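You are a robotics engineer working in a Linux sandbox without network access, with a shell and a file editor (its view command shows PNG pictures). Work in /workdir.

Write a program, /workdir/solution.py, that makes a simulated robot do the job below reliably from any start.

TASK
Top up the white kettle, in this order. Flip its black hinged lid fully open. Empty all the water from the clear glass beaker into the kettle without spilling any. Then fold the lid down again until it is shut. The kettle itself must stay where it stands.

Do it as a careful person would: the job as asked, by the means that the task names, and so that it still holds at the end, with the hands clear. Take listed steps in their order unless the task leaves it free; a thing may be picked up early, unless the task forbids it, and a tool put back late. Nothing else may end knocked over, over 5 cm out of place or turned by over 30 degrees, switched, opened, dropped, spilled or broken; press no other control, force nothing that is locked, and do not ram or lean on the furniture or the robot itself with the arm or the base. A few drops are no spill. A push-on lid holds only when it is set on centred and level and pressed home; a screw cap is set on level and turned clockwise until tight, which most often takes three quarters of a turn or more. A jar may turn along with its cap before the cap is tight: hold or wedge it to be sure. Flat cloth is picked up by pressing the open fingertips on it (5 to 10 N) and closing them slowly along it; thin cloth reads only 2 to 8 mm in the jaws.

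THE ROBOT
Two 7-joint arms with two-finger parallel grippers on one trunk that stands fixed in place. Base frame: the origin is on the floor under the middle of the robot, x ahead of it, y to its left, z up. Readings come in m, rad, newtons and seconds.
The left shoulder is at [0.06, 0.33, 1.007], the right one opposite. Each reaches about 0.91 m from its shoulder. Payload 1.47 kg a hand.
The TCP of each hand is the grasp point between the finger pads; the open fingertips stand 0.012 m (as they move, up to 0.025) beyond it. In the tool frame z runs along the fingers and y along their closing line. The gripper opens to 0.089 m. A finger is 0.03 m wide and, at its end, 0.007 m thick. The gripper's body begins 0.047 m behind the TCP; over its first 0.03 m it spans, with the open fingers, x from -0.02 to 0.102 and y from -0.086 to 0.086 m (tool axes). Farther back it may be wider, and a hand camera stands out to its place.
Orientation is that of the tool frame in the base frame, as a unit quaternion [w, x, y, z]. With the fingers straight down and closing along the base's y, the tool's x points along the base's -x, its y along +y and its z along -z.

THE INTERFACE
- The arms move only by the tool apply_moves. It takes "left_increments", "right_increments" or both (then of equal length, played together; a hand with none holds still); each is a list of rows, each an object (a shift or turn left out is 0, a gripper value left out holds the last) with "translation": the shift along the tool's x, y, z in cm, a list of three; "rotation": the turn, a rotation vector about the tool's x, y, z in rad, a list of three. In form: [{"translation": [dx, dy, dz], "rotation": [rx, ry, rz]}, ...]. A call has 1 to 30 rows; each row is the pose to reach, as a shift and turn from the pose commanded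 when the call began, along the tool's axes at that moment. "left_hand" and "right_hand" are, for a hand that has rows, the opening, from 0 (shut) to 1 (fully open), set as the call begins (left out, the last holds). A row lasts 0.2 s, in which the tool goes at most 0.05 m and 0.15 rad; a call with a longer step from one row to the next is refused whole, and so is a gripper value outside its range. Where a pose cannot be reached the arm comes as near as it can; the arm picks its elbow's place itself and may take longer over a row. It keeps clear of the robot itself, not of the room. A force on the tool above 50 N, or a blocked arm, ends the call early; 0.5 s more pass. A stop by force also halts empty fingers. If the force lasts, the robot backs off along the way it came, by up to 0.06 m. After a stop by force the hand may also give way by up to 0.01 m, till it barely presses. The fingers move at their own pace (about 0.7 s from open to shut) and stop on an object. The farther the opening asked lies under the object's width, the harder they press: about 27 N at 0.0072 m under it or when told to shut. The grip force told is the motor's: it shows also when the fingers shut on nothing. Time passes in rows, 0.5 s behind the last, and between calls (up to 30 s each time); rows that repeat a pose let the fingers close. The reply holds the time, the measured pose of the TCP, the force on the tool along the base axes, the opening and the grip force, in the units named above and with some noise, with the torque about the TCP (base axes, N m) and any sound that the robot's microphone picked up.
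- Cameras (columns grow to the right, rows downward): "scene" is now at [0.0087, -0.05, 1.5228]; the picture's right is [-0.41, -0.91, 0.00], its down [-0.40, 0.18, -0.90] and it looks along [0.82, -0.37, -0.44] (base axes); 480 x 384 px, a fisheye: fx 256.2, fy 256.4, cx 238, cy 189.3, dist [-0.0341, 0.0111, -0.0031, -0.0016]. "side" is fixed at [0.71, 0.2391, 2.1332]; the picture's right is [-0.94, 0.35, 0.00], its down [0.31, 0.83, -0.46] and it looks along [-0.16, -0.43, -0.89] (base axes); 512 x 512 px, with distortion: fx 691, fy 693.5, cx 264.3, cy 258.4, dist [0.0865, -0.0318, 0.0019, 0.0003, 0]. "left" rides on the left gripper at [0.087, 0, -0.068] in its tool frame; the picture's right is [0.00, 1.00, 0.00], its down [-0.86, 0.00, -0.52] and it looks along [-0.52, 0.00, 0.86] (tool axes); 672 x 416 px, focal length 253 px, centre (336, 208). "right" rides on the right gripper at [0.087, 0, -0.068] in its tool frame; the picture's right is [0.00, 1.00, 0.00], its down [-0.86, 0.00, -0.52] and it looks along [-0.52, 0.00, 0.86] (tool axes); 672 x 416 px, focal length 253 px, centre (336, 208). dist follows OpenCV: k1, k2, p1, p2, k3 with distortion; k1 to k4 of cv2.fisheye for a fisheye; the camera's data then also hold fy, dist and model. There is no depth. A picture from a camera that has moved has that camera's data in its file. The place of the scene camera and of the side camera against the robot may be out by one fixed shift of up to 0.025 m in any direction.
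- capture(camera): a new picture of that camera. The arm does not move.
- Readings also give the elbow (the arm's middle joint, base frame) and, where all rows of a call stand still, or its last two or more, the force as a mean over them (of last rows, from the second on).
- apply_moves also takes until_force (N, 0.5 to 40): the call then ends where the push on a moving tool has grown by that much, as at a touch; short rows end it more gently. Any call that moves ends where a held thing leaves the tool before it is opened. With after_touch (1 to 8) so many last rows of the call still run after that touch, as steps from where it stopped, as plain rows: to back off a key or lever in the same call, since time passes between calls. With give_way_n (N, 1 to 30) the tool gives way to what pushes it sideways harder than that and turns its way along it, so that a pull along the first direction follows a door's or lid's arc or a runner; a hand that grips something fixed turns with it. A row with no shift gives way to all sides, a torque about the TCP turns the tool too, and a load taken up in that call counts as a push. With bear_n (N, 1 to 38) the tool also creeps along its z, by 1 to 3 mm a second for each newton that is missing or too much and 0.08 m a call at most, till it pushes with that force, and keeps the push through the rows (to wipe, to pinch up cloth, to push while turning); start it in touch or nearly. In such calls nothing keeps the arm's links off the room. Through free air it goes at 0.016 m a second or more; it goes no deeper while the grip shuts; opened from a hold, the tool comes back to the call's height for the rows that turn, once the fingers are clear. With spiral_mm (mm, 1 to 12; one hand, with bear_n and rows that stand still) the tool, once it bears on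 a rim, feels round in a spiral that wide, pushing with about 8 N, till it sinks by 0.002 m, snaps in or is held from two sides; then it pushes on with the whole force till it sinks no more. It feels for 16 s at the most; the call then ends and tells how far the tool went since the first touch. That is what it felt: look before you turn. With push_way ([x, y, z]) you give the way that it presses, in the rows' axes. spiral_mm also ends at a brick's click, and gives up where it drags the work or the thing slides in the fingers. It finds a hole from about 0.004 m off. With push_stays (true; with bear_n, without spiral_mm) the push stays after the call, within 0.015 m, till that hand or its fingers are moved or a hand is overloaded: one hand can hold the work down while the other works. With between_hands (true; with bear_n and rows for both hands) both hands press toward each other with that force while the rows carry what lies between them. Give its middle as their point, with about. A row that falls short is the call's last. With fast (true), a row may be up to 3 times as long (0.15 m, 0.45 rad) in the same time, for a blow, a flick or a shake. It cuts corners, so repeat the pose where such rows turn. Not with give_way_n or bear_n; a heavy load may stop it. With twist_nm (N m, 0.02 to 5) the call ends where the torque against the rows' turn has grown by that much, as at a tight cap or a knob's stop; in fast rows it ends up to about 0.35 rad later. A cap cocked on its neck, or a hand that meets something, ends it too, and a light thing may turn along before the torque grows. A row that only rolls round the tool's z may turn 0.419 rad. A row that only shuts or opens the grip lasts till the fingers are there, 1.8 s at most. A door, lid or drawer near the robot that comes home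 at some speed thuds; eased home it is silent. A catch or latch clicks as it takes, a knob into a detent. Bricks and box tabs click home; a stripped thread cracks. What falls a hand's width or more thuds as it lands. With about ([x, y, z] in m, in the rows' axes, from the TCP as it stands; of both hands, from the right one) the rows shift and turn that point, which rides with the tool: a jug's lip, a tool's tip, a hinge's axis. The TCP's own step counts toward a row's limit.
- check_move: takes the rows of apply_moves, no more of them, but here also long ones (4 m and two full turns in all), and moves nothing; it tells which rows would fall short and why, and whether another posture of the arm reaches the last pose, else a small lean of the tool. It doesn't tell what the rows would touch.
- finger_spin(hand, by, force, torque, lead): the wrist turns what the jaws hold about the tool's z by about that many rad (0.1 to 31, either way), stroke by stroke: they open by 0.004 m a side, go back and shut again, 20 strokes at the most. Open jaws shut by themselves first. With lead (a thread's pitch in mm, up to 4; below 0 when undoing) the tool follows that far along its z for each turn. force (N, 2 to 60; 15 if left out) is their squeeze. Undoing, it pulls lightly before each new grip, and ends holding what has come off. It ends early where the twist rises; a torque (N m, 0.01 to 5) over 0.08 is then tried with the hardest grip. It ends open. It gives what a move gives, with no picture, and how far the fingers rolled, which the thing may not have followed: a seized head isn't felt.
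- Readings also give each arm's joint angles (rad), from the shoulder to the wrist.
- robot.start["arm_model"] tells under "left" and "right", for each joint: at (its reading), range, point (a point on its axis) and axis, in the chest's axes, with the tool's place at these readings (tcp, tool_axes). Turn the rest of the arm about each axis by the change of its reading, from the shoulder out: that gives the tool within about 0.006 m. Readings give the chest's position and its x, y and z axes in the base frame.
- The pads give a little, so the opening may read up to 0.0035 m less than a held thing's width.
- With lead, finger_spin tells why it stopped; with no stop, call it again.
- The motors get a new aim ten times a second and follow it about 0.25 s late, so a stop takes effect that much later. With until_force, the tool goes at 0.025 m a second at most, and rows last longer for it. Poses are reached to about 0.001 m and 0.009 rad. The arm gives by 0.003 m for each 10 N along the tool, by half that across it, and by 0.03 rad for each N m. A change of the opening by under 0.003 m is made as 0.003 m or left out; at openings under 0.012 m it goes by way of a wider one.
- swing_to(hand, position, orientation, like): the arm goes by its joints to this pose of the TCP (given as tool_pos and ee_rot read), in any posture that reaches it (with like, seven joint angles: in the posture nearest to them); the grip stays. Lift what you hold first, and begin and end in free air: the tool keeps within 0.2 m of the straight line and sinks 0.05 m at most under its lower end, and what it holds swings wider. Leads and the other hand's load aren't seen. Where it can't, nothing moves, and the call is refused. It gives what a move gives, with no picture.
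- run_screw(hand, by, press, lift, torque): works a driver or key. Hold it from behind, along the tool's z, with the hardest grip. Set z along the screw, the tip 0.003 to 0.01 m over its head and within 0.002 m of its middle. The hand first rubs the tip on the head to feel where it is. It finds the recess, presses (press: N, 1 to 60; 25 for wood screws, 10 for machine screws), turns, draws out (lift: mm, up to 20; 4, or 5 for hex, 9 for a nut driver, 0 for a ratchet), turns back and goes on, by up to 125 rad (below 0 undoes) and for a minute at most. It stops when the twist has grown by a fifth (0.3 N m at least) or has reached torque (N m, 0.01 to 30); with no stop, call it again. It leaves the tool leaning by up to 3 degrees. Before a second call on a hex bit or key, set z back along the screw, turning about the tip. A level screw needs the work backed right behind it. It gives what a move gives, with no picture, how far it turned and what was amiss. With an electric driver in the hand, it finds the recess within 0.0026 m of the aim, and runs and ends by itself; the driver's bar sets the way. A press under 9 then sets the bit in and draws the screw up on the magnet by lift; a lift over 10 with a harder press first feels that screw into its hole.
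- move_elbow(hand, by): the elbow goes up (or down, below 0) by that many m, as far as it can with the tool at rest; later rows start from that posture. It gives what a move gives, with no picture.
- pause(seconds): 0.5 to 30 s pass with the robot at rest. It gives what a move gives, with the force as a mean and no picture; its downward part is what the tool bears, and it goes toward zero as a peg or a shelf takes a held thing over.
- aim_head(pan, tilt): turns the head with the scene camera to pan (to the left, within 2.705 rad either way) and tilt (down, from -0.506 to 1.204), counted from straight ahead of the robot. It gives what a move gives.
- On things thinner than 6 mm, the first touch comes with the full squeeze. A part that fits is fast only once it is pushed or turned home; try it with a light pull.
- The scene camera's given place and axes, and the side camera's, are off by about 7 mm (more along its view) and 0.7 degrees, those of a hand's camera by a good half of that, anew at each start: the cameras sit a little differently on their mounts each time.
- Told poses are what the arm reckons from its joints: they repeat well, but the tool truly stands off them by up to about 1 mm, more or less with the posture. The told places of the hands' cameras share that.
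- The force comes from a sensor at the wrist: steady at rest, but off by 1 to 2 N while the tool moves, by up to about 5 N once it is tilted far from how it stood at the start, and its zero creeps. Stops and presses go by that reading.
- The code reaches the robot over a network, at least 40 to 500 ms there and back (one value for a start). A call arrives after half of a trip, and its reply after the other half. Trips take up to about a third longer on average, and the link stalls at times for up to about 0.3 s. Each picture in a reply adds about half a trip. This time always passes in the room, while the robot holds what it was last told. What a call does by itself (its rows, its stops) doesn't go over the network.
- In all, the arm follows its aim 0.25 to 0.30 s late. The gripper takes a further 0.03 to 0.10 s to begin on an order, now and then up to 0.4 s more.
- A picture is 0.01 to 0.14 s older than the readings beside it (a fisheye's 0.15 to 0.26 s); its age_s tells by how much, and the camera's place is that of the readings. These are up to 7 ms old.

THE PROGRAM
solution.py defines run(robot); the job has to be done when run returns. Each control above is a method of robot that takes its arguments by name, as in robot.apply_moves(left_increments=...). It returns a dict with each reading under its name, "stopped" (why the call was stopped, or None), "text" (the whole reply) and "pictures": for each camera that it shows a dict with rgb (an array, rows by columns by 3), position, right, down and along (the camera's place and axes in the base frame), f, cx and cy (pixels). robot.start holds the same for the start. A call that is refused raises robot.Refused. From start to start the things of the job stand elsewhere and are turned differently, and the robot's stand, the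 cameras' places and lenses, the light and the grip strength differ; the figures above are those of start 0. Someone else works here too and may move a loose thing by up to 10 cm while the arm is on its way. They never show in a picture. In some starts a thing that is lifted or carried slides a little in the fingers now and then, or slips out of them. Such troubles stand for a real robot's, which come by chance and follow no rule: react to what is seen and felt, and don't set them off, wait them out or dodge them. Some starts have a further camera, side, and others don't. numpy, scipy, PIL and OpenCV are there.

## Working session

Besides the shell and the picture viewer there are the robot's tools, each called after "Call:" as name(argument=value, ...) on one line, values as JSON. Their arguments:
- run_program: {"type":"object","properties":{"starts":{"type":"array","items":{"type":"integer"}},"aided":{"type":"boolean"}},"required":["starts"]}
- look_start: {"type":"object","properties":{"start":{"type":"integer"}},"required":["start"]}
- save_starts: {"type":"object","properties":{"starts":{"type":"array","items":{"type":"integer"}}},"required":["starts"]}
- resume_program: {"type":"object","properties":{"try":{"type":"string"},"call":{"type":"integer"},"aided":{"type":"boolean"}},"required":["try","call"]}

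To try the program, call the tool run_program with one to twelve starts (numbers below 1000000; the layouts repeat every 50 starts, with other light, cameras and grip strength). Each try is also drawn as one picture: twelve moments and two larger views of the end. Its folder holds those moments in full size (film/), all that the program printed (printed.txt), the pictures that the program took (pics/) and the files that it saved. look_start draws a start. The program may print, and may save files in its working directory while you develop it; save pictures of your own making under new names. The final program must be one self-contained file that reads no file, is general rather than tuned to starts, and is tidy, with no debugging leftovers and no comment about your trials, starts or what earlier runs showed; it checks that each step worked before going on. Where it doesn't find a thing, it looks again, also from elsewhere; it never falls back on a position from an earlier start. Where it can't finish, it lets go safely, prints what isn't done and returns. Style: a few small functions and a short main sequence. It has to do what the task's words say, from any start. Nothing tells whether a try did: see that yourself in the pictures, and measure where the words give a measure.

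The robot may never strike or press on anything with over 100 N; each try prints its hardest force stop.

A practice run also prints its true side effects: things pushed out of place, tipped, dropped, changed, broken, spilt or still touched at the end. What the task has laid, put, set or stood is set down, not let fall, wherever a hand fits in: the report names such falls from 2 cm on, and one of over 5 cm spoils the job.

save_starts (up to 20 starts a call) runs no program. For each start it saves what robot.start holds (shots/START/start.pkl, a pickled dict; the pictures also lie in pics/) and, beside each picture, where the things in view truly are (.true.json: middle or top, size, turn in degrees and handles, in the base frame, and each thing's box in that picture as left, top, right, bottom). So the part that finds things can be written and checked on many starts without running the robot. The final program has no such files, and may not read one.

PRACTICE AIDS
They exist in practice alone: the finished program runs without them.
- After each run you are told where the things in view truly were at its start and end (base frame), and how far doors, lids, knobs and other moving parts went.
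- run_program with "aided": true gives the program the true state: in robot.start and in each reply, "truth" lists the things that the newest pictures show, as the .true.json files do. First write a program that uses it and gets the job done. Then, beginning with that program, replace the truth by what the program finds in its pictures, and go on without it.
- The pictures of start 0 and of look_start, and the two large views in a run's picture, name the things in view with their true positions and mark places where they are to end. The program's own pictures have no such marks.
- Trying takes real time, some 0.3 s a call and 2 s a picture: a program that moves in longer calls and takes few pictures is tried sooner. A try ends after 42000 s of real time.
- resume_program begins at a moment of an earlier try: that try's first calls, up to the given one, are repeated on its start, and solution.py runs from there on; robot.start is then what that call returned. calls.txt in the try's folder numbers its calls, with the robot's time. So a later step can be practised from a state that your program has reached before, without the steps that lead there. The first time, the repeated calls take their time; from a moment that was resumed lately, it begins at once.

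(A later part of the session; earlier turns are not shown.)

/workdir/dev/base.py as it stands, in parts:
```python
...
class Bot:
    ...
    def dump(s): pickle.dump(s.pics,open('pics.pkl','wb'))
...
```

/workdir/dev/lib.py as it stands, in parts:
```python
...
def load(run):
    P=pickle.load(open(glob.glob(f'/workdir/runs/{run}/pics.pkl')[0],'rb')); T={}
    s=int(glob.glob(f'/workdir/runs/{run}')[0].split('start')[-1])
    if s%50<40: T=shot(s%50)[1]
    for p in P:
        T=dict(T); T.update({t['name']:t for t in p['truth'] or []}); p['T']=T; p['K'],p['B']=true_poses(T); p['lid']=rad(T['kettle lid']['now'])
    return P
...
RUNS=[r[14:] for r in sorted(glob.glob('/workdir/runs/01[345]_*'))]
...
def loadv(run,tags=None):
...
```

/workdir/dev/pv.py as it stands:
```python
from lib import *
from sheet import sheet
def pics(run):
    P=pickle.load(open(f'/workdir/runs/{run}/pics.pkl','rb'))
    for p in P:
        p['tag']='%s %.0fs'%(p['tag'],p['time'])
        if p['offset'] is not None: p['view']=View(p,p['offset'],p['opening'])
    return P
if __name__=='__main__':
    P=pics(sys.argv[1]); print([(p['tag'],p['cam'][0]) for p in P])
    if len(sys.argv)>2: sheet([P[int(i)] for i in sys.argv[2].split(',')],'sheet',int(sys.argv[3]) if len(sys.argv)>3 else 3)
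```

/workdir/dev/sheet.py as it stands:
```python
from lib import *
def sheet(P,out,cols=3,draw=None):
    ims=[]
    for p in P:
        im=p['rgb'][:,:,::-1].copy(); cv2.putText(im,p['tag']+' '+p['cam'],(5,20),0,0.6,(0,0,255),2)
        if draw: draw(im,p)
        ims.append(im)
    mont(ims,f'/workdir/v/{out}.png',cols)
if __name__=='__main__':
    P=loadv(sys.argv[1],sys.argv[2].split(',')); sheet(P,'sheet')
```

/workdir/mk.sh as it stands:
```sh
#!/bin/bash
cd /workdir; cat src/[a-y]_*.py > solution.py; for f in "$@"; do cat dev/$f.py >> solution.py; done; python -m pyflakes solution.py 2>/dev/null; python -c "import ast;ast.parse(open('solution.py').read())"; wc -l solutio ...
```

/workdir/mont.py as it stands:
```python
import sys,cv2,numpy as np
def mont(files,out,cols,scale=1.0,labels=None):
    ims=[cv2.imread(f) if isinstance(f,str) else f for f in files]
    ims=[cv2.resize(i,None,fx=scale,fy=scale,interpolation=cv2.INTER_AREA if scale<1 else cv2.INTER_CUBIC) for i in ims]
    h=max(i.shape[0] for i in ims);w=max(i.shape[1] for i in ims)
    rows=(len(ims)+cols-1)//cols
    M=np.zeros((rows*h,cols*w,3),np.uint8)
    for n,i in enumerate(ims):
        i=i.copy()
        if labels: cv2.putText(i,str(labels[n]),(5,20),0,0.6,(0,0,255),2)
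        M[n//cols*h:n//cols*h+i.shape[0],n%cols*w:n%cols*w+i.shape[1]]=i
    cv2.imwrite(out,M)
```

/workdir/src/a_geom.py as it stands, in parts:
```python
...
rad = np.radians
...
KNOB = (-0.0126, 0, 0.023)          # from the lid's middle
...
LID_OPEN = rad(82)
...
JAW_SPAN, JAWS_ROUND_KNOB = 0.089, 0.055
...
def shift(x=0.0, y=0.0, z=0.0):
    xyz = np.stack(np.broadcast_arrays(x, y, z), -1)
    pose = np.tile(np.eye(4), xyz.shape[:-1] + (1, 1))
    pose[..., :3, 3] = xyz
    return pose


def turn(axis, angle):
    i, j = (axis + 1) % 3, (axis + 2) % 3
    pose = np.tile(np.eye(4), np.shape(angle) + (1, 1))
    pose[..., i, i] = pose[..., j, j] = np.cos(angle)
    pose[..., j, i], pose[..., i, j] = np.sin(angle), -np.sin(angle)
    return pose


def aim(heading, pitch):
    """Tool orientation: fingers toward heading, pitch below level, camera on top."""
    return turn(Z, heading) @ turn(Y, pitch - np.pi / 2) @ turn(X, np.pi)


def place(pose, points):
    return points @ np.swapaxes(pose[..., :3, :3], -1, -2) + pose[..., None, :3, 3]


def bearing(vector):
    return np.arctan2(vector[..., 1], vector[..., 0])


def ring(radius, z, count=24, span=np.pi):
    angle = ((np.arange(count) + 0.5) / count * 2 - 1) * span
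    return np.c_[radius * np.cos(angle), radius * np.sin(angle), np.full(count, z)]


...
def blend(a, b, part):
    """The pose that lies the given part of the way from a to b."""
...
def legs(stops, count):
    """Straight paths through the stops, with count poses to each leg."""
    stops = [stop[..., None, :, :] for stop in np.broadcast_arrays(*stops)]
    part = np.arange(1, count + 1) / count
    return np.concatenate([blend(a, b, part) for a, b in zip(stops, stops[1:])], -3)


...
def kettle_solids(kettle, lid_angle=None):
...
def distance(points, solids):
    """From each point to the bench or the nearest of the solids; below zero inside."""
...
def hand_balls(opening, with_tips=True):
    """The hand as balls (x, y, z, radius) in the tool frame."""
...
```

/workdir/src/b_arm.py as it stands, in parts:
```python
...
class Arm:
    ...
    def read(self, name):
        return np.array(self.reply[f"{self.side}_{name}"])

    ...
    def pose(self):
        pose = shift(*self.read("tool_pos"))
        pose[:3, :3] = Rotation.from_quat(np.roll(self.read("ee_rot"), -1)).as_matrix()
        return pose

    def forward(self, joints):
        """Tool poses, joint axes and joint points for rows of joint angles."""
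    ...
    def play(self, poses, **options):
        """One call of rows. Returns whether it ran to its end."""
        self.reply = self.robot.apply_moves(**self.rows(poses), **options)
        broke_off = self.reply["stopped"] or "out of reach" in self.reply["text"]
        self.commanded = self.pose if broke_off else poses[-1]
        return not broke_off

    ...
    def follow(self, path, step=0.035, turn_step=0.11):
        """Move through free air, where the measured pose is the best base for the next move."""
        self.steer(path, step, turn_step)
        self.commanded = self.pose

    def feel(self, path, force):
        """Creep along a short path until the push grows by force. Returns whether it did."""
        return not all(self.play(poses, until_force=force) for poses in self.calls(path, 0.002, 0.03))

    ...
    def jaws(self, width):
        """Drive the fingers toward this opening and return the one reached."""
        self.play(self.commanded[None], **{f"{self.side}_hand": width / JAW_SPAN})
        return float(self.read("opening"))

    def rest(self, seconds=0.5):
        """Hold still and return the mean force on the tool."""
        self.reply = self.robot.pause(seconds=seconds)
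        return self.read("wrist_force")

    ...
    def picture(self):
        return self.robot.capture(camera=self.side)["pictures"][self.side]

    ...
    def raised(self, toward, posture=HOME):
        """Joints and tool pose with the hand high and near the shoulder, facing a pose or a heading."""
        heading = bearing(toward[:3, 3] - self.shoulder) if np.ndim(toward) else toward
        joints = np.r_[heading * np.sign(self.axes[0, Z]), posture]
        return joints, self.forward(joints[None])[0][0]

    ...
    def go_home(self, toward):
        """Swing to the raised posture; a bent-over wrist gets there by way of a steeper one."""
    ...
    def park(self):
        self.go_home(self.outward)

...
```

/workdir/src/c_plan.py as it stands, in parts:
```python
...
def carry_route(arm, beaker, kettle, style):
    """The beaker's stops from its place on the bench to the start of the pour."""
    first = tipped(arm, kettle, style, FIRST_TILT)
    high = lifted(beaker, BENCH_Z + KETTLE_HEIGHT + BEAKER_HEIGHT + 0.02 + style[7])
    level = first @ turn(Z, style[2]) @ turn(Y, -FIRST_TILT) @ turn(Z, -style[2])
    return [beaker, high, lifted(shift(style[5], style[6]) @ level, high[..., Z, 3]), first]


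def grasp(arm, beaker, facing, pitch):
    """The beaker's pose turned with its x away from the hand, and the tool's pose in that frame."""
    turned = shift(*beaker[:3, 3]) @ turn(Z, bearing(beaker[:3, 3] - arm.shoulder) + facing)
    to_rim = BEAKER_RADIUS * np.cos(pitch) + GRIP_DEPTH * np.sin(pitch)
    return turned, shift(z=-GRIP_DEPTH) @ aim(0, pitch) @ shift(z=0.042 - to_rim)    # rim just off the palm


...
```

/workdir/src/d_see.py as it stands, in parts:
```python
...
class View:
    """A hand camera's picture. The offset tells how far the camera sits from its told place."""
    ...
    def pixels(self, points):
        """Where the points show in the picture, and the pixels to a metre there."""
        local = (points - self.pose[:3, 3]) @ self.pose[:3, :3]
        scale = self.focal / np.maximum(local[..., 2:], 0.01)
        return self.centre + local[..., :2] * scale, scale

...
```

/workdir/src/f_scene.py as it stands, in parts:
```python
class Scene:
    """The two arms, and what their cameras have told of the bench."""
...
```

```bash
cd /workdir && awk '$2>228 && $2<248' runs/022_start5/calls.txt | tr '\n' ';'; cat > dev/xcmd.py <<'E'

def run(robot):
    np.set_printoptions(precision=3,suppress=True,linewidth=200)
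    scene=Scene(robot); arm=scene.arms[0]
    def truth():
        T={t['name']:t for t in robot.capture(camera='scene')['truth']}
        return T['kettle lid']['now'],T.get('kettle',{}).get('centre'),T.get('kettle',{}).get('yaw')
    print(truth(),arm.pose[:3,3],arm.read('joint angles'))
    j0=arm.read('joint angles'); j1=arm.raised(arm.outward)[0]
    K=shift(0.652,0.193,0.9)@turn(Z,rad(-82.6)); hb=hand_balls(JAW_SPAN)
    path=arm.forward(np.linspace(j0,j1,20))[0]; d=distance(place(path,hb[:,:3]),kettle_solids(K,LID_OPEN))-hb[:,3]; print((d.min(1)*1000).round())
    arm.park(); print(truth(),arm.pose[:3,3],arm.read('joint angles'))
E
./mk.sh xcmd
```

```text
162 228.5 s apply_moves;163 232.3 s apply_moves;164 233.5 s apply_moves;165 234.5 s swing_to;166 236.7 s apply_moves;167 236.8 s capture;168 239.9 s apply_moves;169 240.0 s capture;170 242.6 s swing_to;171 244.7 s swing_to;172 247.1 s apply_moves;173 247.2 s capture;1040 solution.py
01:30:18
```

Call:
resume_program(try="022_start5", call=169, aided=true)

```text
start 5: the program ran to its end; ended at 243 s after 3 calls; force stops 0; side effects: none; picture: runs/023_start5/film.png
truly, at the start (base frame, m): kettle lid middle [0.65, 0.19, 1.099], turned to -0.0 degrees (shut 0.0, open 82.0); glass beaker middle [0.702, -0.213, 0.946], turned 84.0 degrees; kettle middle [0.653, 0.162, 0.998], turned -82.0 degrees
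truly, at the end (base frame, m): kettle lid middle [0.658, 0.139, 1.156], turned to 82.0 degrees (shut 0.0, open 82.0); glass beaker middle [0.702, -0.213, 0.946], turned 84.0 degrees; kettle middle [0.655, 0.161, 0.998], turned -83.0 degrees
truly, parts that move: kettle lid turns from 0 (shut) to 82 (open) degrees: -0 at the start, -0 to 82 on the way, 82 at the end; kettle switch turns from 0 (shut) to 14 (open) degrees: -0 at the start, -0 to -0 on the way, 0 at the end
(82.0, [0.655, 0.161, 0.998], -83.0) [0.557 0.169 1.27 ] [ 0.084 -0.276  0.356  1.785 -0.532  0.993  0.894]
[ 73.  77.  95. 122. 151. 177. 206. 236. 261. 287. 313. 338. 363. 387. 412. 436. 450. 455. 461. 466.]
(82.0, [0.655, 0.161, 0.998], -83.0) [0.258 0.636 1.383] [-1.005 -0.749  0.003  1.902  0.005  1.047 -0.005]
```

```bash
cd /workdir && cat > dev/xcmd.py <<'E'

def run(robot):
    T={t['name']:t for t in robot.capture(camera='scene')['truth']}
    print(T['kettle lid']['now'], robot.start['left_joint angles'], robot.start['left_elbow'], robot.start['left_tool_pos'])
E
./mk.sh xcmd
```

```text
1032 solution.py
01:40:22
```

Call:
resume_program(try="022_start5", call=183, aided=true)

```text
start 5: the program ran to its end; ended at 277 s after 1 calls; force stops 0; side effects: solution beaker is still touched; picture: runs/024_start5/film.png
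truly, at the start (base frame, m): kettle lid middle [0.65, 0.19, 1.099], turned to -0.0 degrees (shut 0.0, open 82.0); glass beaker middle [0.702, -0.213, 0.946], turned 84.0 degrees; kettle middle [0.653, 0.162, 0.998], turned -82.0 degrees
truly, at the end (base frame, m): kettle lid middle [0.658, 0.139, 1.156], turned to 82.0 degrees (shut 0.0, open 82.0); glass beaker middle [0.703, -0.211, 1.212], turned 85.0 degrees; kettle middle [0.655, 0.161, 0.998], turned -83.0 degrees; lid middle [0.89, -0.25, 1.028], turned -90.0 degrees; lid middle [0.95, -0.14, 1.073], turned -90.0 degrees; brown medicine bottle middle [0.89, -0.25, 0.966], turned -90.0 degrees; purified water bottle middle [0.95, -0.14, 0.989], turned -90.0 degrees; ointment spatula middle [0.87, 0.03, 0.908], turned 95.0 degrees; ointment tube middle [0.95, -0.48, 0.962], turned -90.0 degrees
truly, parts that move: kettle lid turns from 0 (shut) to 82 (open) degrees: -0 at the start, -0 to 82 on the way, 82 at the end; kettle switch turns from 0 (shut) to 14 (open) degrees: 0 at the start, 0 to 0 on the way, 0 at the end; compounding scale tare key slides from 0 (shut) to 2 (open) mm: -0 at the start, -0 to -0 on the way, -0 at the end
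82.0 [0.581, 0.723, 0.197, 0.944, -0.461, 0.279, 0.358] [0.2489, 0.194, 1.1931] [0.7007, -0.209, 1.2219]
```

Call:
resume_program(try="022_start5", call=188, aided=true)

```text
start 5: the program ran to its end; ended at 288 s after 1 calls; force stops 0; side effects: solution beaker is still touched; picture: runs/025_start5/film.png
truly, at the start (base frame, m): kettle lid middle [0.65, 0.19, 1.099], turned to -0.0 degrees (shut 0.0, open 82.0); glass beaker middle [0.702, -0.213, 0.946], turned 84.0 degrees; kettle middle [0.653, 0.162, 0.998], turned -82.0 degrees
truly, at the end (base frame, m): kettle lid middle [0.658, 0.145, 1.155], turned to 76.1 degrees (shut 0.0, open 82.0); glass beaker middle [0.689, 0.267, 1.175], turned 102.0 degrees; kettle middle [0.655, 0.161, 0.998], turned -83.0 degrees; kettle switch middle [0.562, 0.125, 0.922], turned to 0.0 degrees (shut 0.0, open 14.0); weighing dish middle [0.905, 0.48, 0.918], turned 90.0 degrees; ointment spatula middle [0.87, 0.03, 0.908], turned 95.0 degrees
truly, parts that move: kettle lid turns from 0 (shut) to 82 (open) degrees: -0 at the start, -0 to 82 on the way, 76.1 at the end; kettle switch turns from 0 (shut) to 14 (open) degrees: 0 at the start, 0 to 0 on the way, 0 at the end; compounding scale tare key slides from 0 (shut) to 2 (open) mm: -0 at the start, -0 to -0 on the way, -0 at the end; capsule press lever turns from -50 (shut) to 0 (open) degrees: -50 at the start, -50 to -50 on the way, -50 at the end; capsule press plate slides from -100 (shut) to 2 (open) mm: -96 at the start, -96 to -96 on the way, -96 at the end; capsule caps slides from 0 (shut) to 6 (open) mm: 0 at the start, 0 to 0 on the way, 0 at the end
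76.1 [-1.587, 0.236, 1.703, 2.192, -0.209, -0.328, -0.499] [0.1109, 0.392, 1.2941] [0.6838, 0.2645, 1.1844]
```

```bash
cd /workdir && cat > dev/xcmd.py <<'E'

def run(robot):
    np.set_printoptions(precision=3,suppress=True,linewidth=200)
    scene=Scene(robot); arm=scene.arms[0]
    K=shift(0.652,0.193,0.9)@turn(Z,rad(-82.6)); B=shift(0.704,-0.213,0.992); solids=kettle_solids(K,LID_OPEN)
    s=np.array([0.05, 0.35, -0.28, -0.19, -1.75, 0.11, -0.01, 0.13, 0.11, 0.05])
    turned,grip=grasp(arm,B,*s[:2]); stops=carry_route(arm,turned,K,s[2:]); hb=hand_balls(0.07)
    path=np.r_[legs(stops[1:3],16),legs(stops[2:],5)]@grip
    for i,p in enumerate(path):
        arm.play(np.array([blend(arm.commanded,p,0.5),p]))
        if i<4: continue
        T={t['name']:t for t in robot.capture(camera='scene')['truth']}
        j=arm.read('joint angles'); tool,axes,pts=arm.forward(j[None]); pts=pts[0]
        d=distance(place(tool[0],hb[:,:3]),solids)-hb[:,3]
        print(i,T['kettle lid']['now'],j,'hand %.0f #%d'%(d.min()*1000,d.argmin()),'fore',(distance(np.linspace(pts[3],pts[4],5),solids)*1000).round(),'wrist in tool',place(np.linalg.inv(tool[0]),pts[4:]).round(3).tolist()[0],arm.read('wrist_force'))
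    print(place(np.linalg.inv(tool[0]),pts))
E
./mk.sh xcmd
```

```text
1044 solution.py
01:46:09
```

Call:
resume_program(try="022_start5", call=183, aided=true)

```text
start 5: the program ran to its end; ended at 301 s after 38 calls; force stops 0; side effects: solution beaker is still touched; picture: runs/026_start5/film.png
truly, at the start (base frame, m): kettle lid middle [0.65, 0.19, 1.099], turned to -0.0 degrees (shut 0.0, open 82.0); glass beaker middle [0.702, -0.213, 0.946], turned 84.0 degrees; kettle middle [0.653, 0.162, 0.998], turned -82.0 degrees
truly, at the end (base frame, m): kettle lid middle [0.652, 0.189, 1.102], turned to 2.9 degrees (shut 0.0, open 82.0); glass beaker middle [0.69, 0.265, 1.179], turned 102.0 degrees; kettle middle [0.655, 0.161, 0.998], turned -83.0 degrees; kettle switch middle [0.562, 0.125, 0.922], turned to 0.0 degrees (shut 0.0, open 14.0); weighing dish middle [0.905, 0.48, 0.918], turned 90.0 degrees; ointment spatula middle [0.87, 0.03, 0.908], turned 95.0 degrees
truly, parts that move: kettle lid turns from 0 (shut) to 82 (open) degrees: -0 at the start, -0 to 82 on the way, 2.9 at the end; kettle switch turns from 0 (shut) to 14 (open) degrees: 0 at the start, 0 to 0 on the way, 0 at the end; compounding scale tare key slides from 0 (shut) to 2 (open) mm: -0 at the start, -0 to -0 on the way, -0 at the end; capsule press lever turns from -50 (shut) to 0 (open) degrees: -50 at the start, -50 to -50 on the way, -50 at the end; capsule press plate slides from -100 (shut) to 2 (open) mm: -96 at the start, -96 to -96 on the way, -96 at the end; capsule caps slides from 0 (shut) to 6 (open) mm: 0 at the start, 0 to 0 on the way, 0 at the end
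232  0.398  0.731  1.571 -0.246  0.056 -0.033] hand 32 #11 fore [362. 349. 268. 182. 100.] wrist in tool [-0.076, 0.003, -0.247] [ 2.  -0.8 -4.8]
7 82.0 [-0.37   0.396  0.833  1.604 -0.204  0.052 -0.106] hand 22 #11 fore [364. 356. 278. 193. 109.] wrist in tool [-0.076, 0.008, -0.247] [ 2.  -0.4 -5. ]
8 2.9 [-0.513  0.41   0.946  1.625 -0.171  0.059 -0.182] hand 23 #3 fore [363. 357. 284. 205. 123.] wrist in tool [-0.075, 0.014, -0.247] [ 1.7 -1.1 -4.6]
9 2.9 [-0.635  0.44   1.038  1.635 -0.15   0.07  -0.246] hand 23 #2 fore [361. 354. 289. 215. 140.] wrist in tool [-0.074, 0.019, -0.247] [ 1.9 -0.9 -4.8]
10 2.9 [-0.738  0.469  1.112  1.634 -0.14   0.089 -0.304] hand 23 #0 fore [358. 353. 296. 223. 161.] wrist in tool [-0.072, 0.023, -0.247] [ 1.5 -1.2 -4.6]
11 2.9 [-0.826  0.506  1.169  1.623 -0.134  0.117 -0.358] hand 35 #0 fore [353. 350. 304. 232. 172.] wrist in tool [-0.071, 0.027, -0.247] [ 1.8 -1.  -4.5]
12 2.9 [-0.888  0.545  1.204  1.602 -0.134  0.145 -0.403] hand 60 #0 fore [348. 346. 311. 240. 180.] wrist in tool [-0.07, 0.03, -0.247] [ 1.8 -0.7 -4.6]
13 2.9 [-0.935  0.586  1.229  1.573 -0.133  0.175 -0.443] hand 90 #0 fore [341. 341. 318. 247. 191.] wrist in tool [-0.069, 0.033, -0.247] [ 1.9 -1.1 -4.5]
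14 2.9 [-0.967  0.628  1.239  1.527 -0.138  0.213 -0.487] hand 124 #0 fore [334. 336. 324. 257. 206.] wrist in tool [-0.067, 0.036, -0.247] [ 1.5 -0.6 -4.4]
15 2.9 [-0.988  0.67   1.241  1.475 -0.141  0.253 -0.525] hand 151 #0 fore [326. 331. 330. 268. 223.] wrist in tool [-0.066, 0.038, -0.247] [ 1.4 -0.6 -4.4]
16 2.9 [-1.089  0.588  1.3    1.656 -0.152  0.124 -0.538] hand 124 #0 fore [343. 340. 337. 270. 210.] wrist in tool [-0.065, 0.039, -0.247] [ 1.7 -0.2 -4.4]
17 2.9 [-1.185  0.513  1.367  1.81  -0.166  0.005 -0.543] hand 100 #0 fore [357. 347. 337. 274. 202.] wrist in tool [-0.065, 0.039, -0.247] [ 1.8 -0.8 -4.5]
18 2.9 [-1.281  0.428  1.435  1.953 -0.187 -0.119 -0.539] hand 80 #0 fore [371. 353. 335. 280. 199.] wrist in tool [-0.065, 0.039, -0.247] [ 1.7 -0.5 -4.4]
19 2.9 [-1.398  0.339  1.534  2.072 -0.202 -0.218 -0.522] hand 69 #0 fore [383. 359. 335. 284. 203.] wrist in tool [-0.066, 0.038, -0.247] [ 1.5 -0.3 -4.7]
20 2.9 [-1.58   0.241  1.698  2.187 -0.223 -0.326 -0.492] hand 56 #0 fore [393. 363. 333. 291. 206.] wrist in tool [-0.067, 0.036, -0.247] [ 1.6 -0.7 -4.8]
[[-0.252  0.222 -0.56 ]
 [-0.252  0.222 -0.56 ]
 [-0.035  0.046 -0.645]
 [-0.025  0.033 -0.595]
 [-0.067  0.036 -0.247]
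 [-0.067  0.036 -0.247]
 [ 0.     0.    -0.15 ]]
```

```bash
cd /workdir && cat > dev/xcmd.py <<'E'

def run(robot):
    np.set_printoptions(precision=1,suppress=True,linewidth=200)
    scene=Scene(robot); arm=scene.arms[0]
    for a in scene.arms: a.park()
    K=shift(0.650,0.190,0.9)@turn(Z,rad(-82)); top=(K@shift(KNOB[0],0,0.227))[:3,3]
    arm.go_home(K); h=bearing(top-arm.shoulder); hb=hand_balls(0.07)
    arm.jaws(0.07)
    for z in (-0.05,-0.07,-0.09,-0.11,-0.13):
        out=[]
        for y in (-0.06,-0.035,0,0.035,0.06):
            at=shift(*top)@aim(h,rad(20))@shift(0,-y,-z)
            arm.follow(at@shift(0.09)); f0=arm.rest()
            hit=arm.feel(at@shift(0.005),1.5); x=place(np.linalg.inv(arm.pose),top[None])[0][0]
            model=(distance(place(arm.pose,hb[:,:3]),kettle_solids(K,0))-hb[:,3]).min()
            out.append('%s %.0f (room %.0f, %.1fN)'%('hit' if hit else '---',x*1000,model*1000,np.linalg.norm(arm.read('wrist_force')-f0)))
            arm.follow(at@shift(0.09))
        print(z,out,flush=True)
    arm.follow(shift(0.55,0.1,1.32)@aim(-0.3,0))
    other=scene.arms[1]; other.go_home(0.0)
    import pickle; P=[]
    for pose in [shift(0.42,-0.15,1.27)@aim(1.45,-0.45)]:
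        with suppress(Failed): other.follow(legs([other.commanded,shift(0.45,-0.25,1.33)@aim(0.7,0.1),pose],6))
        P.append(dict(other.picture(),tool=arm.pose,j=arm.read('joint angles')))
    robot.aim_head(pan=0.3,tilt=0.3); robot.capture(camera='scene')
    pickle.dump(P,open('hand.pkl','wb'))
E
./mk.sh xcmd
```

```text
1054 solution.py
01:56:24
```

Call:
run_program(starts=[5], aided=true)

```text
start 5: the program ran to its end; ended at 317 s after 134 calls; force stops 0; side effects: none; picture: runs/027_start5/film.png
truly, at the start (base frame, m): kettle lid middle [0.65, 0.19, 1.099], turned to -0.0 degrees (shut 0.0, open 82.0); glass beaker middle [0.702, -0.213, 0.946], turned 84.0 degrees; kettle middle [0.653, 0.162, 0.998], turned -82.0 degrees
truly, at the end (base frame, m): kettle lid middle [0.65, 0.19, 1.099], turned to -0.0 degrees (shut 0.0, open 82.0); glass beaker middle [0.702, -0.213, 0.946], turned 84.0 degrees; kettle middle [0.653, 0.162, 0.998], turned -82.0 degrees; kettle switch middle [0.561, 0.126, 0.922], turned to 0.0 degrees (shut 0.0, open 14.0)
truly, parts that move: kettle lid turns from 0 (shut) to 82 (open) degrees: -0 at the start, -0 to -0 on the way, -0 at the end; kettle switch turns from 0 (shut) to 14 (open) degrees: -0 at the start, -0 to -0 on the way, 0 at the end; capsule press lever turns from -50 (shut) to 0 (open) degrees: -50 at the start, -50 to -50 on the way, -50 at the end; capsule press plate slides from -100 (shut) to 2 (open) mm: -96 at the start, -96 to -96 on the way, -96 at the end
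-0.05 ['hit -12 (room -11, 0.9N)', 'hit -18 (room 0, 1.7N)', 'hit -18 (room 4, 0.8N)', 'hit -18 (room 0, 0.5N)', 'hit -12 (room -10, 0.3N)']
-0.07 ['hit -25 (room 2, 1.4N)', 'hit -27 (room 2, 0.8N)', 'hit -28 (room 4, 0.9N)', 'hit -24 (room -1, 1.2N)', 'hit -17 (room -5, 1.5N)']
-0.09 ['hit -33 (room 9, 2.2N)', 'hit -36 (room 3, 2.0N)', 'hit -56 (room 22, 3.5N)', 'hit -33 (room 0, 1.5N)', 'hit -25 (room 2, 0.4N)']
-0.11 ['hit -40 (room 10, 1.6N)', 'hit -43 (room 3, 2.2N)', 'hit -56 (room 17, 1.0N)', 'hit -41 (room 1, 0.5N)', 'hit -31 (room 4, 0.8N)']
-0.13 ['hit -46 (room 16, 0.4N)', 'hit -48 (room 8, 2.6N)', 'hit -52 (room 13, 0.3N)', 'hit -47 (room 7, 0.9N)', 'hit -40 (room 12, 0.5N)']
```

```bash
cd /workdir/dev && export OMP_NUM_THREADS=1; ls ../runs/027_start5/pics ../runs/027_start5/film; cat > t6.py <<'E'
from lib import *
p=pickle.load(open('/workdir/runs/027_start5/hand.pkl','rb'))[0]
v=View(p,(0,0,0)); im=cv2.resize(p['rgb'][:,:,::-1].copy(),None,fx=2.5,fy=2.5,interpolation=cv2.INTER_CUBIC); hb=hand_balls(0.07)
px,sc=v.pixels(place(p['tool'],hb[:,:3]))
for u,s,b in zip(px,sc,hb): cv2.circle(im,tuple(np.int32((u+.5)*2.5)),int(s[0]*b[3]*2.5),(0,0,255),1)
cv2.imwrite('/workdir/v/hand.png',im)
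E
python t6.py
```

```text
../runs/027_start5/film:
00_0s.png
01_18s.png
02_42s.png
03_61s.png
04_81s.png
05_102s.png
06_133s.png
07_163s.png
08_192s.png
09_227s.png
10_286s.png
11_317s.png

../runs/027_start5/pics:
000_left.json
000_left.png
000_right.json
000_right.png
000_scene.json
000_scene.png
000_side.json
000_side.png
166_right.json
166_right.png
168_scene.json
168_scene.png
```

View /workdir/v/hand.png

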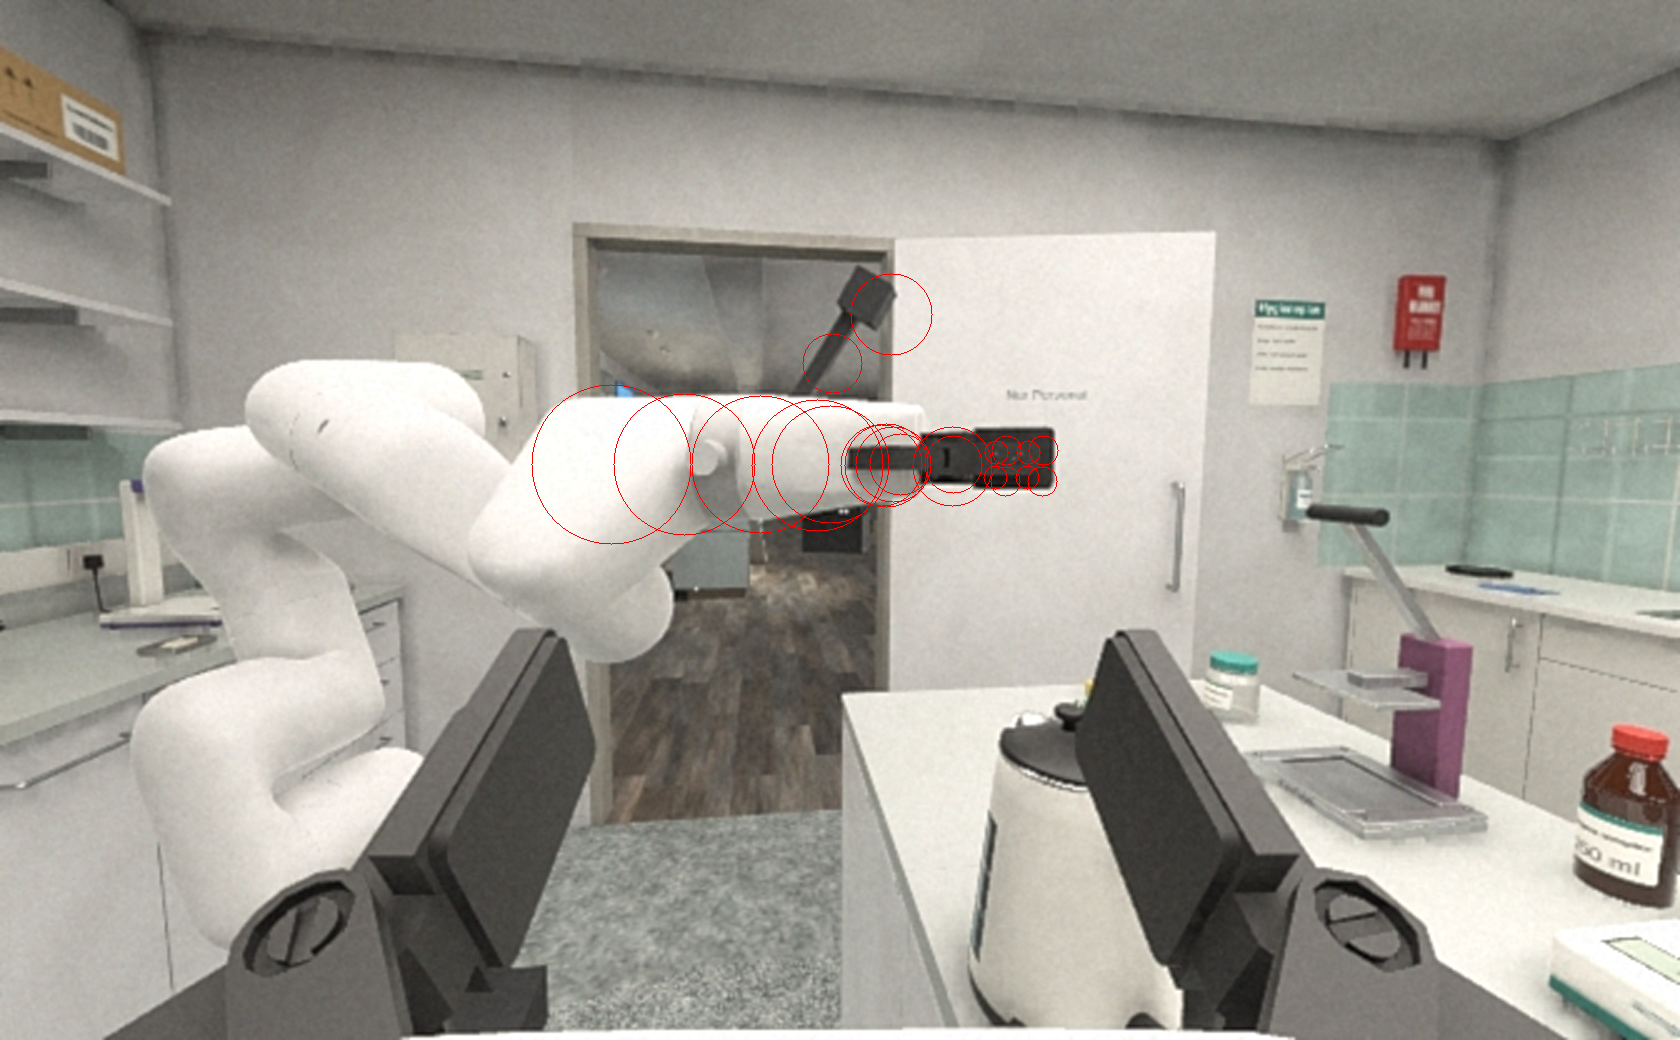

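```bash
cd /workdir && cat > dev/xcmd.py <<'E'

def run(robot):
    import pickle
    scene=Scene(robot); arm=scene.arms[0]
    K=shift(0.652,0.193,0.9)@turn(Z,rad(-82.6)); B=shift(0.704,-0.213,0.992); solids=kettle_solids(K,LID_OPEN)
    s=np.array([0.05, 0.35, -0.28, -0.19, -1.75, 0.11, -0.01, 0.13, 0.11, 0.05])
    turned,grip=grasp(arm,B,*s[:2]); stops=carry_route(arm,turned,K,s[2:]); hb=hand_balls(0.07)
    path=np.r_[legs(stops[1:3],16),legs(stops[2:],5)]@grip
    for i,p in enumerate(path):
        arm.play(np.array([blend(arm.commanded,p,0.5),p]))
        if arm.reply.get('heard'): print(i,arm.reply['heard'])
    pickle.dump([dict(arm.picture(),cam='left',opening=float(arm.read('opening')),K=K)],open('shut.pkl','wb'))
    robot.capture(camera='scene')
E
./mk.sh xcmd; grep -h "heard" runs/*/printed.txt | sed 's/[0-9.]*s$//' | cut -c1-80 | grep -o "heard.*" | sort | uniq -c | sort -rn | head
```

```text
1041 solution.py
02:50:26
      6 heard click 
      1 heard: click']
```

Call:
resume_program(try="022_start5", call=183, aided=true)

```text
start 5: the program ran to its end; ended at 302 s after 23 calls; force stops 0; side effects: solution beaker is still touched; picture: runs/028_start5/film.png
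truly, at the start (base frame, m): kettle lid middle [0.65, 0.19, 1.099], turned to -0.0 degrees (shut 0.0, open 82.0); glass beaker middle [0.702, -0.213, 0.946], turned 84.0 degrees; kettle middle [0.653, 0.162, 0.998], turned -82.0 degrees
truly, at the end (base frame, m): kettle lid middle [0.652, 0.189, 1.102], turned to 2.9 degrees (shut 0.0, open 82.0); glass beaker middle [0.69, 0.264, 1.179], turned 102.0 degrees; kettle middle [0.655, 0.161, 0.998], turned -83.0 degrees; kettle switch middle [0.562, 0.125, 0.922], turned to 0.0 degrees (shut 0.0, open 14.0); weighing dish middle [0.905, 0.48, 0.918], turned 90.0 degrees; ointment spatula middle [0.87, 0.03, 0.908], turned 95.0 degrees
truly, parts that move: kettle lid turns from 0 (shut) to 82 (open) degrees: -0 at the start, -0 to 82 on the way, 2.9 at the end; kettle switch turns from 0 (shut) to 14 (open) degrees: 0 at the start, 0 to 0 on the way, 0 at the end; compounding scale tare key slides from 0 (shut) to 2 (open) mm: -0 at the start, -0 to -0 on the way, -0 at the end; capsule press lever turns from -50 (shut) to 0 (open) degrees: -50 at the start, -50 to -50 on the way, -50 at the end; capsule press plate slides from -100 (shut) to 2 (open) mm: -96 at the start, -96 to -96 on the way, -96 at the end; capsule caps slides from 0 (shut) to 6 (open) mm: 0 at the start, 0 to 0 on the way, 0 at the end
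```

```bash
cd /workdir/dev && export OMP_NUM_THREADS=1; cat tmouth.py; cat > t7.py <<'E'
from pv import *
import re
S=[]
for run in RUNS:
    P=load(run); 
    if run==RUNS[-1]: print([p['tag'] for p in P])
E
python t7.py; for r in 018_start10 018_start29 022_start10 022_start3 022_start9; do python pv.py $r | tr -d "'"; done
```

```text
from sheet import *
D=[]
for run in RUNS:
    D+=[(run,p) for p in loadv(run,['carried','first','over after 82']) if p['tag']!='first again']
R=np.arange(0.048,0.062,0.001); print(R)
for tag in('carried','first','over after 82'):
  for z in(0.19,0.194,0.198):
    print(tag,z,np.mean([[p['view'].outline(place(p['K'],ring(r,z,48,2.4))).mean() for r in R] for _,p in D if p['tag']==tag],0).round(2))
x,y=np.mgrid[-0.1:0.1:0.002,-0.1:0.1:0.002]
for run,p in D:
    if p['tag'][0]=='o': continue
    v=p['view']; s=v.outline(place(p['K']@shift(x,y),ring(0.054,0.195,48,2.4))).mean(-1); d=np.hypot(x,y); i=np.argmax(s)
    k=kettle_match(v,p['K']@shift(x,y),p['lid']); j=np.argmax(k)
    print(run,p['tag'],'mouth %.2f far %.2f best at %d | kettle %.2f far %.2f best at %d'%(s[d<0.006].max(),s[d>0.02].max(),d.flat[i]*1000,k[d<0.006].max(),k[d>0.02].max(),d.flat[j]*1000))
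['survey', 'survey', 'survey', 'survey', 'survey', 'survey', 'over kettle', 'over kettle', 'over beaker', 'over beaker', 'near knob 0', 'home after 82', 'over after 82', 'home beaker', 'near beaker', 'at beaker', 'lifted', 'carried', 'first', 'tipped', 'first again', 'back', 'released', 'near knob 82', 'home after 0', 'over after 0']
[(0 17s, l), (1 19s, l), (2 20s, l), (3 25s, r), (4 26s, r), (5 28s, r), (6 37s, l), (7 40s, l), (8 51s, r), (9 54s, r), (10 68s, l), (11 184s, l), (12 188s, l), (13 198s, l), (14 247s, l), (15 250s, l), (16 257s, r), (17 260s, r), (18 278s, l), (19 286s, l), (20 292s, l), (21 295s, l), (22 319s, l), (23 337s, l), (24 340s, l), (25 352s, l), (26 393s, l), (27 396s, l), (28 401s, l), (29 405s, l), (30 419s, r), (31 451s, l), (32 454s, l), (33 465s, l), (34 468s, l), (35 473s, l), (36 476s, l), (37 486s, l), (38 514s, l), (39 517s, l), (40 528s, l), (41 531s, l), (42 536s, l), (43 539s, l), (44 553s, r), (45 586s, l), (46 589s, l)]
[(0 19s, l), (1 21s, l), (2 22s, l), (3 28s, r), (4 30s, r), (5 32s, r), (6 42s, l), (7 46s, l), (8 58s, r), (9 61s, r), (10 76s, l), (11 211s, l), (12 215s, l), (13 225s, l), (14 273s, l), (15 277s, l), (16 287s, r), (17 291s, r), (18 310s, l), (19 319s, l), (20 325s, l), (21 328s, l), (22 352s, l), (23 370s, l), (24 374s, l), (25 387s, l), (26 430s, l), (27 433s, l)]
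[(0 17s, l), (1 19s, l), (2 20s, l), (3 25s, r), (4 27s, r), (5 28s, r), (6 37s, l), (7 40s, l), (8 51s, r), (9 55s, r), (10 69s, l), (11 197s, l), (12 243s, l), (13 246s, l), (14 253s, r), (15 256s, r), (16 276s, l), (17 284s, l), (18 289s, l), (19 292s, l), (20 315s, l), (21 332s, l), (22 335s, l), (23 348s, l), (24 390s, l), (25 393s, l)]
[(0 17s, l), (1 19s, l), (2 21s, l), (3 27s, r), (4 29s, r), (5 31s, r), (6 37s, r), (7 41s, r), (8 50s, r), (9 54s, r), (10 66s, r), (11 208s, l), (12 268s, r), (13 272s, r), (14 277s, r), (15 281s, r), (16 296s, r), (17 305s, r), (18 311s, r), (19 314s, r), (20 339s, r), (21 357s, r), (22 361s, r), (23 374s, r), (24 424s, r), (25 428s, r)]
[(0 16s, l), (1 18s, l), (2 20s, l), (3 26s, r), (4 28s, r), (5 30s, r), (6 36s, r), (7 39s, r), (8 49s, r), (9 52s, r), (10 68s, l), (11 135s, r), (12 139s, r), (13 151s, r), (14 154s, r), (15 170s, l), (16 213s, r), (17 217s, r), (18 222s, r), (19 226s, r), (20 242s, r), (21 250s, r), (22 254s, r), (23 257s, r), (24 279s, r), (25 297s, r), (26 301s, r), (27 317s, l), (28 364s, r), (29 368s, r)]
```

```bash
cd /workdir/dev && export OMP_NUM_THREADS=1; cat > t7.py <<'E'
from pv import *
D=[]
for run in RUNS:
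    D+=[(run,p['view'],p['K'],p['rgb']) for p in loadv(run,['first']) if p['tag']=='first']
for run,i,k in [('018_start10',21,(0.676,0.203,-108.6)),('018_start29',21,(0.677,0.216,-143.6)),('022_start10',19,(0.671,0.2,-105.7)),('022_start3',19,(0.573,-0.069,90)),('022_start5',19,(0.652,0.193,-82.6)),('022_start9',23,(0.608,-0.088,34.7))]:
    p=pics(run)[i]; D.append((run,p['view'],shift(k[0],k[1],0.9)@turn(Z,rad(k[2])),p['rgb']))
off=pics('022_start5')[19]['offset']; p=pickle.load(open('/workdir/runs/028_start5/shut.pkl','rb'))[0]; D.append(('shut',View(p,off,p['opening']),p['K'],p['rgb']))
pickle.dump(D,open('first.pkl','wb'))
disc=np.concatenate([ring(r,0.2,int(r*800)) for r in (0.01,0.02,0.03,0.04)])
ims=[]
for run,v,K,rgb in D:
    pts=place(K,disc); seen=v.at(v.clear,pts)>0.99; b=v.at(v.colour[...,1],pts)[seen]
    print(run,'%.2f'%seen.mean(),np.percentile(b,[20,50,80]).round(2) if len(b) else None)
    im=rgb[:,:,::-1].copy()
    for u in v.pixels(pts)[0][seen]: cv2.circle(im,tuple(np.int32(u)),1,(0,0,255),-1)
    cv2.putText(im,run,(5,25),0,0.8,(0,0,255),2); ims.append(cv2.resize(im,None,fx=0.6,fy=0.6,interpolation=cv2.INTER_AREA))
mont(ims,'/workdir/v/sheet.png',4)
E
python t7.py
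```

```text
015_start10 0.31 [0.25 0.3  0.49]
015_start11 0.45 [0.41 0.51 0.61]
015_start15 0.26 [0.3  0.41 0.46]
015_start18 0.45 [0.24 0.43 0.56]
015_start22 0.56 [0.35 0.5  0.59]
015_start25 0.70 [0.42 0.62 0.71]
015_start27 0.17 [0.35 0.41 0.5 ]
015_start30 0.79 [0.43 0.57 0.65]
015_start38 0.25 [0.35 0.44 0.52]
015_start8 0.57 [0.25 0.52 0.63]
018_start10 0.90 [0.42 0.57 0.68]
018_start29 0.85 [0.37 0.53 0.59]
022_start10 0.50 [0.29 0.5  0.58]
022_start3 0.97 [0.43 0.63 0.78]
022_start5 0.29 [0.18 0.33 0.53]
022_start9 0.96 [0.32 0.59 0.73]
shut 0.24 [0.43 0.45 0.46]
```

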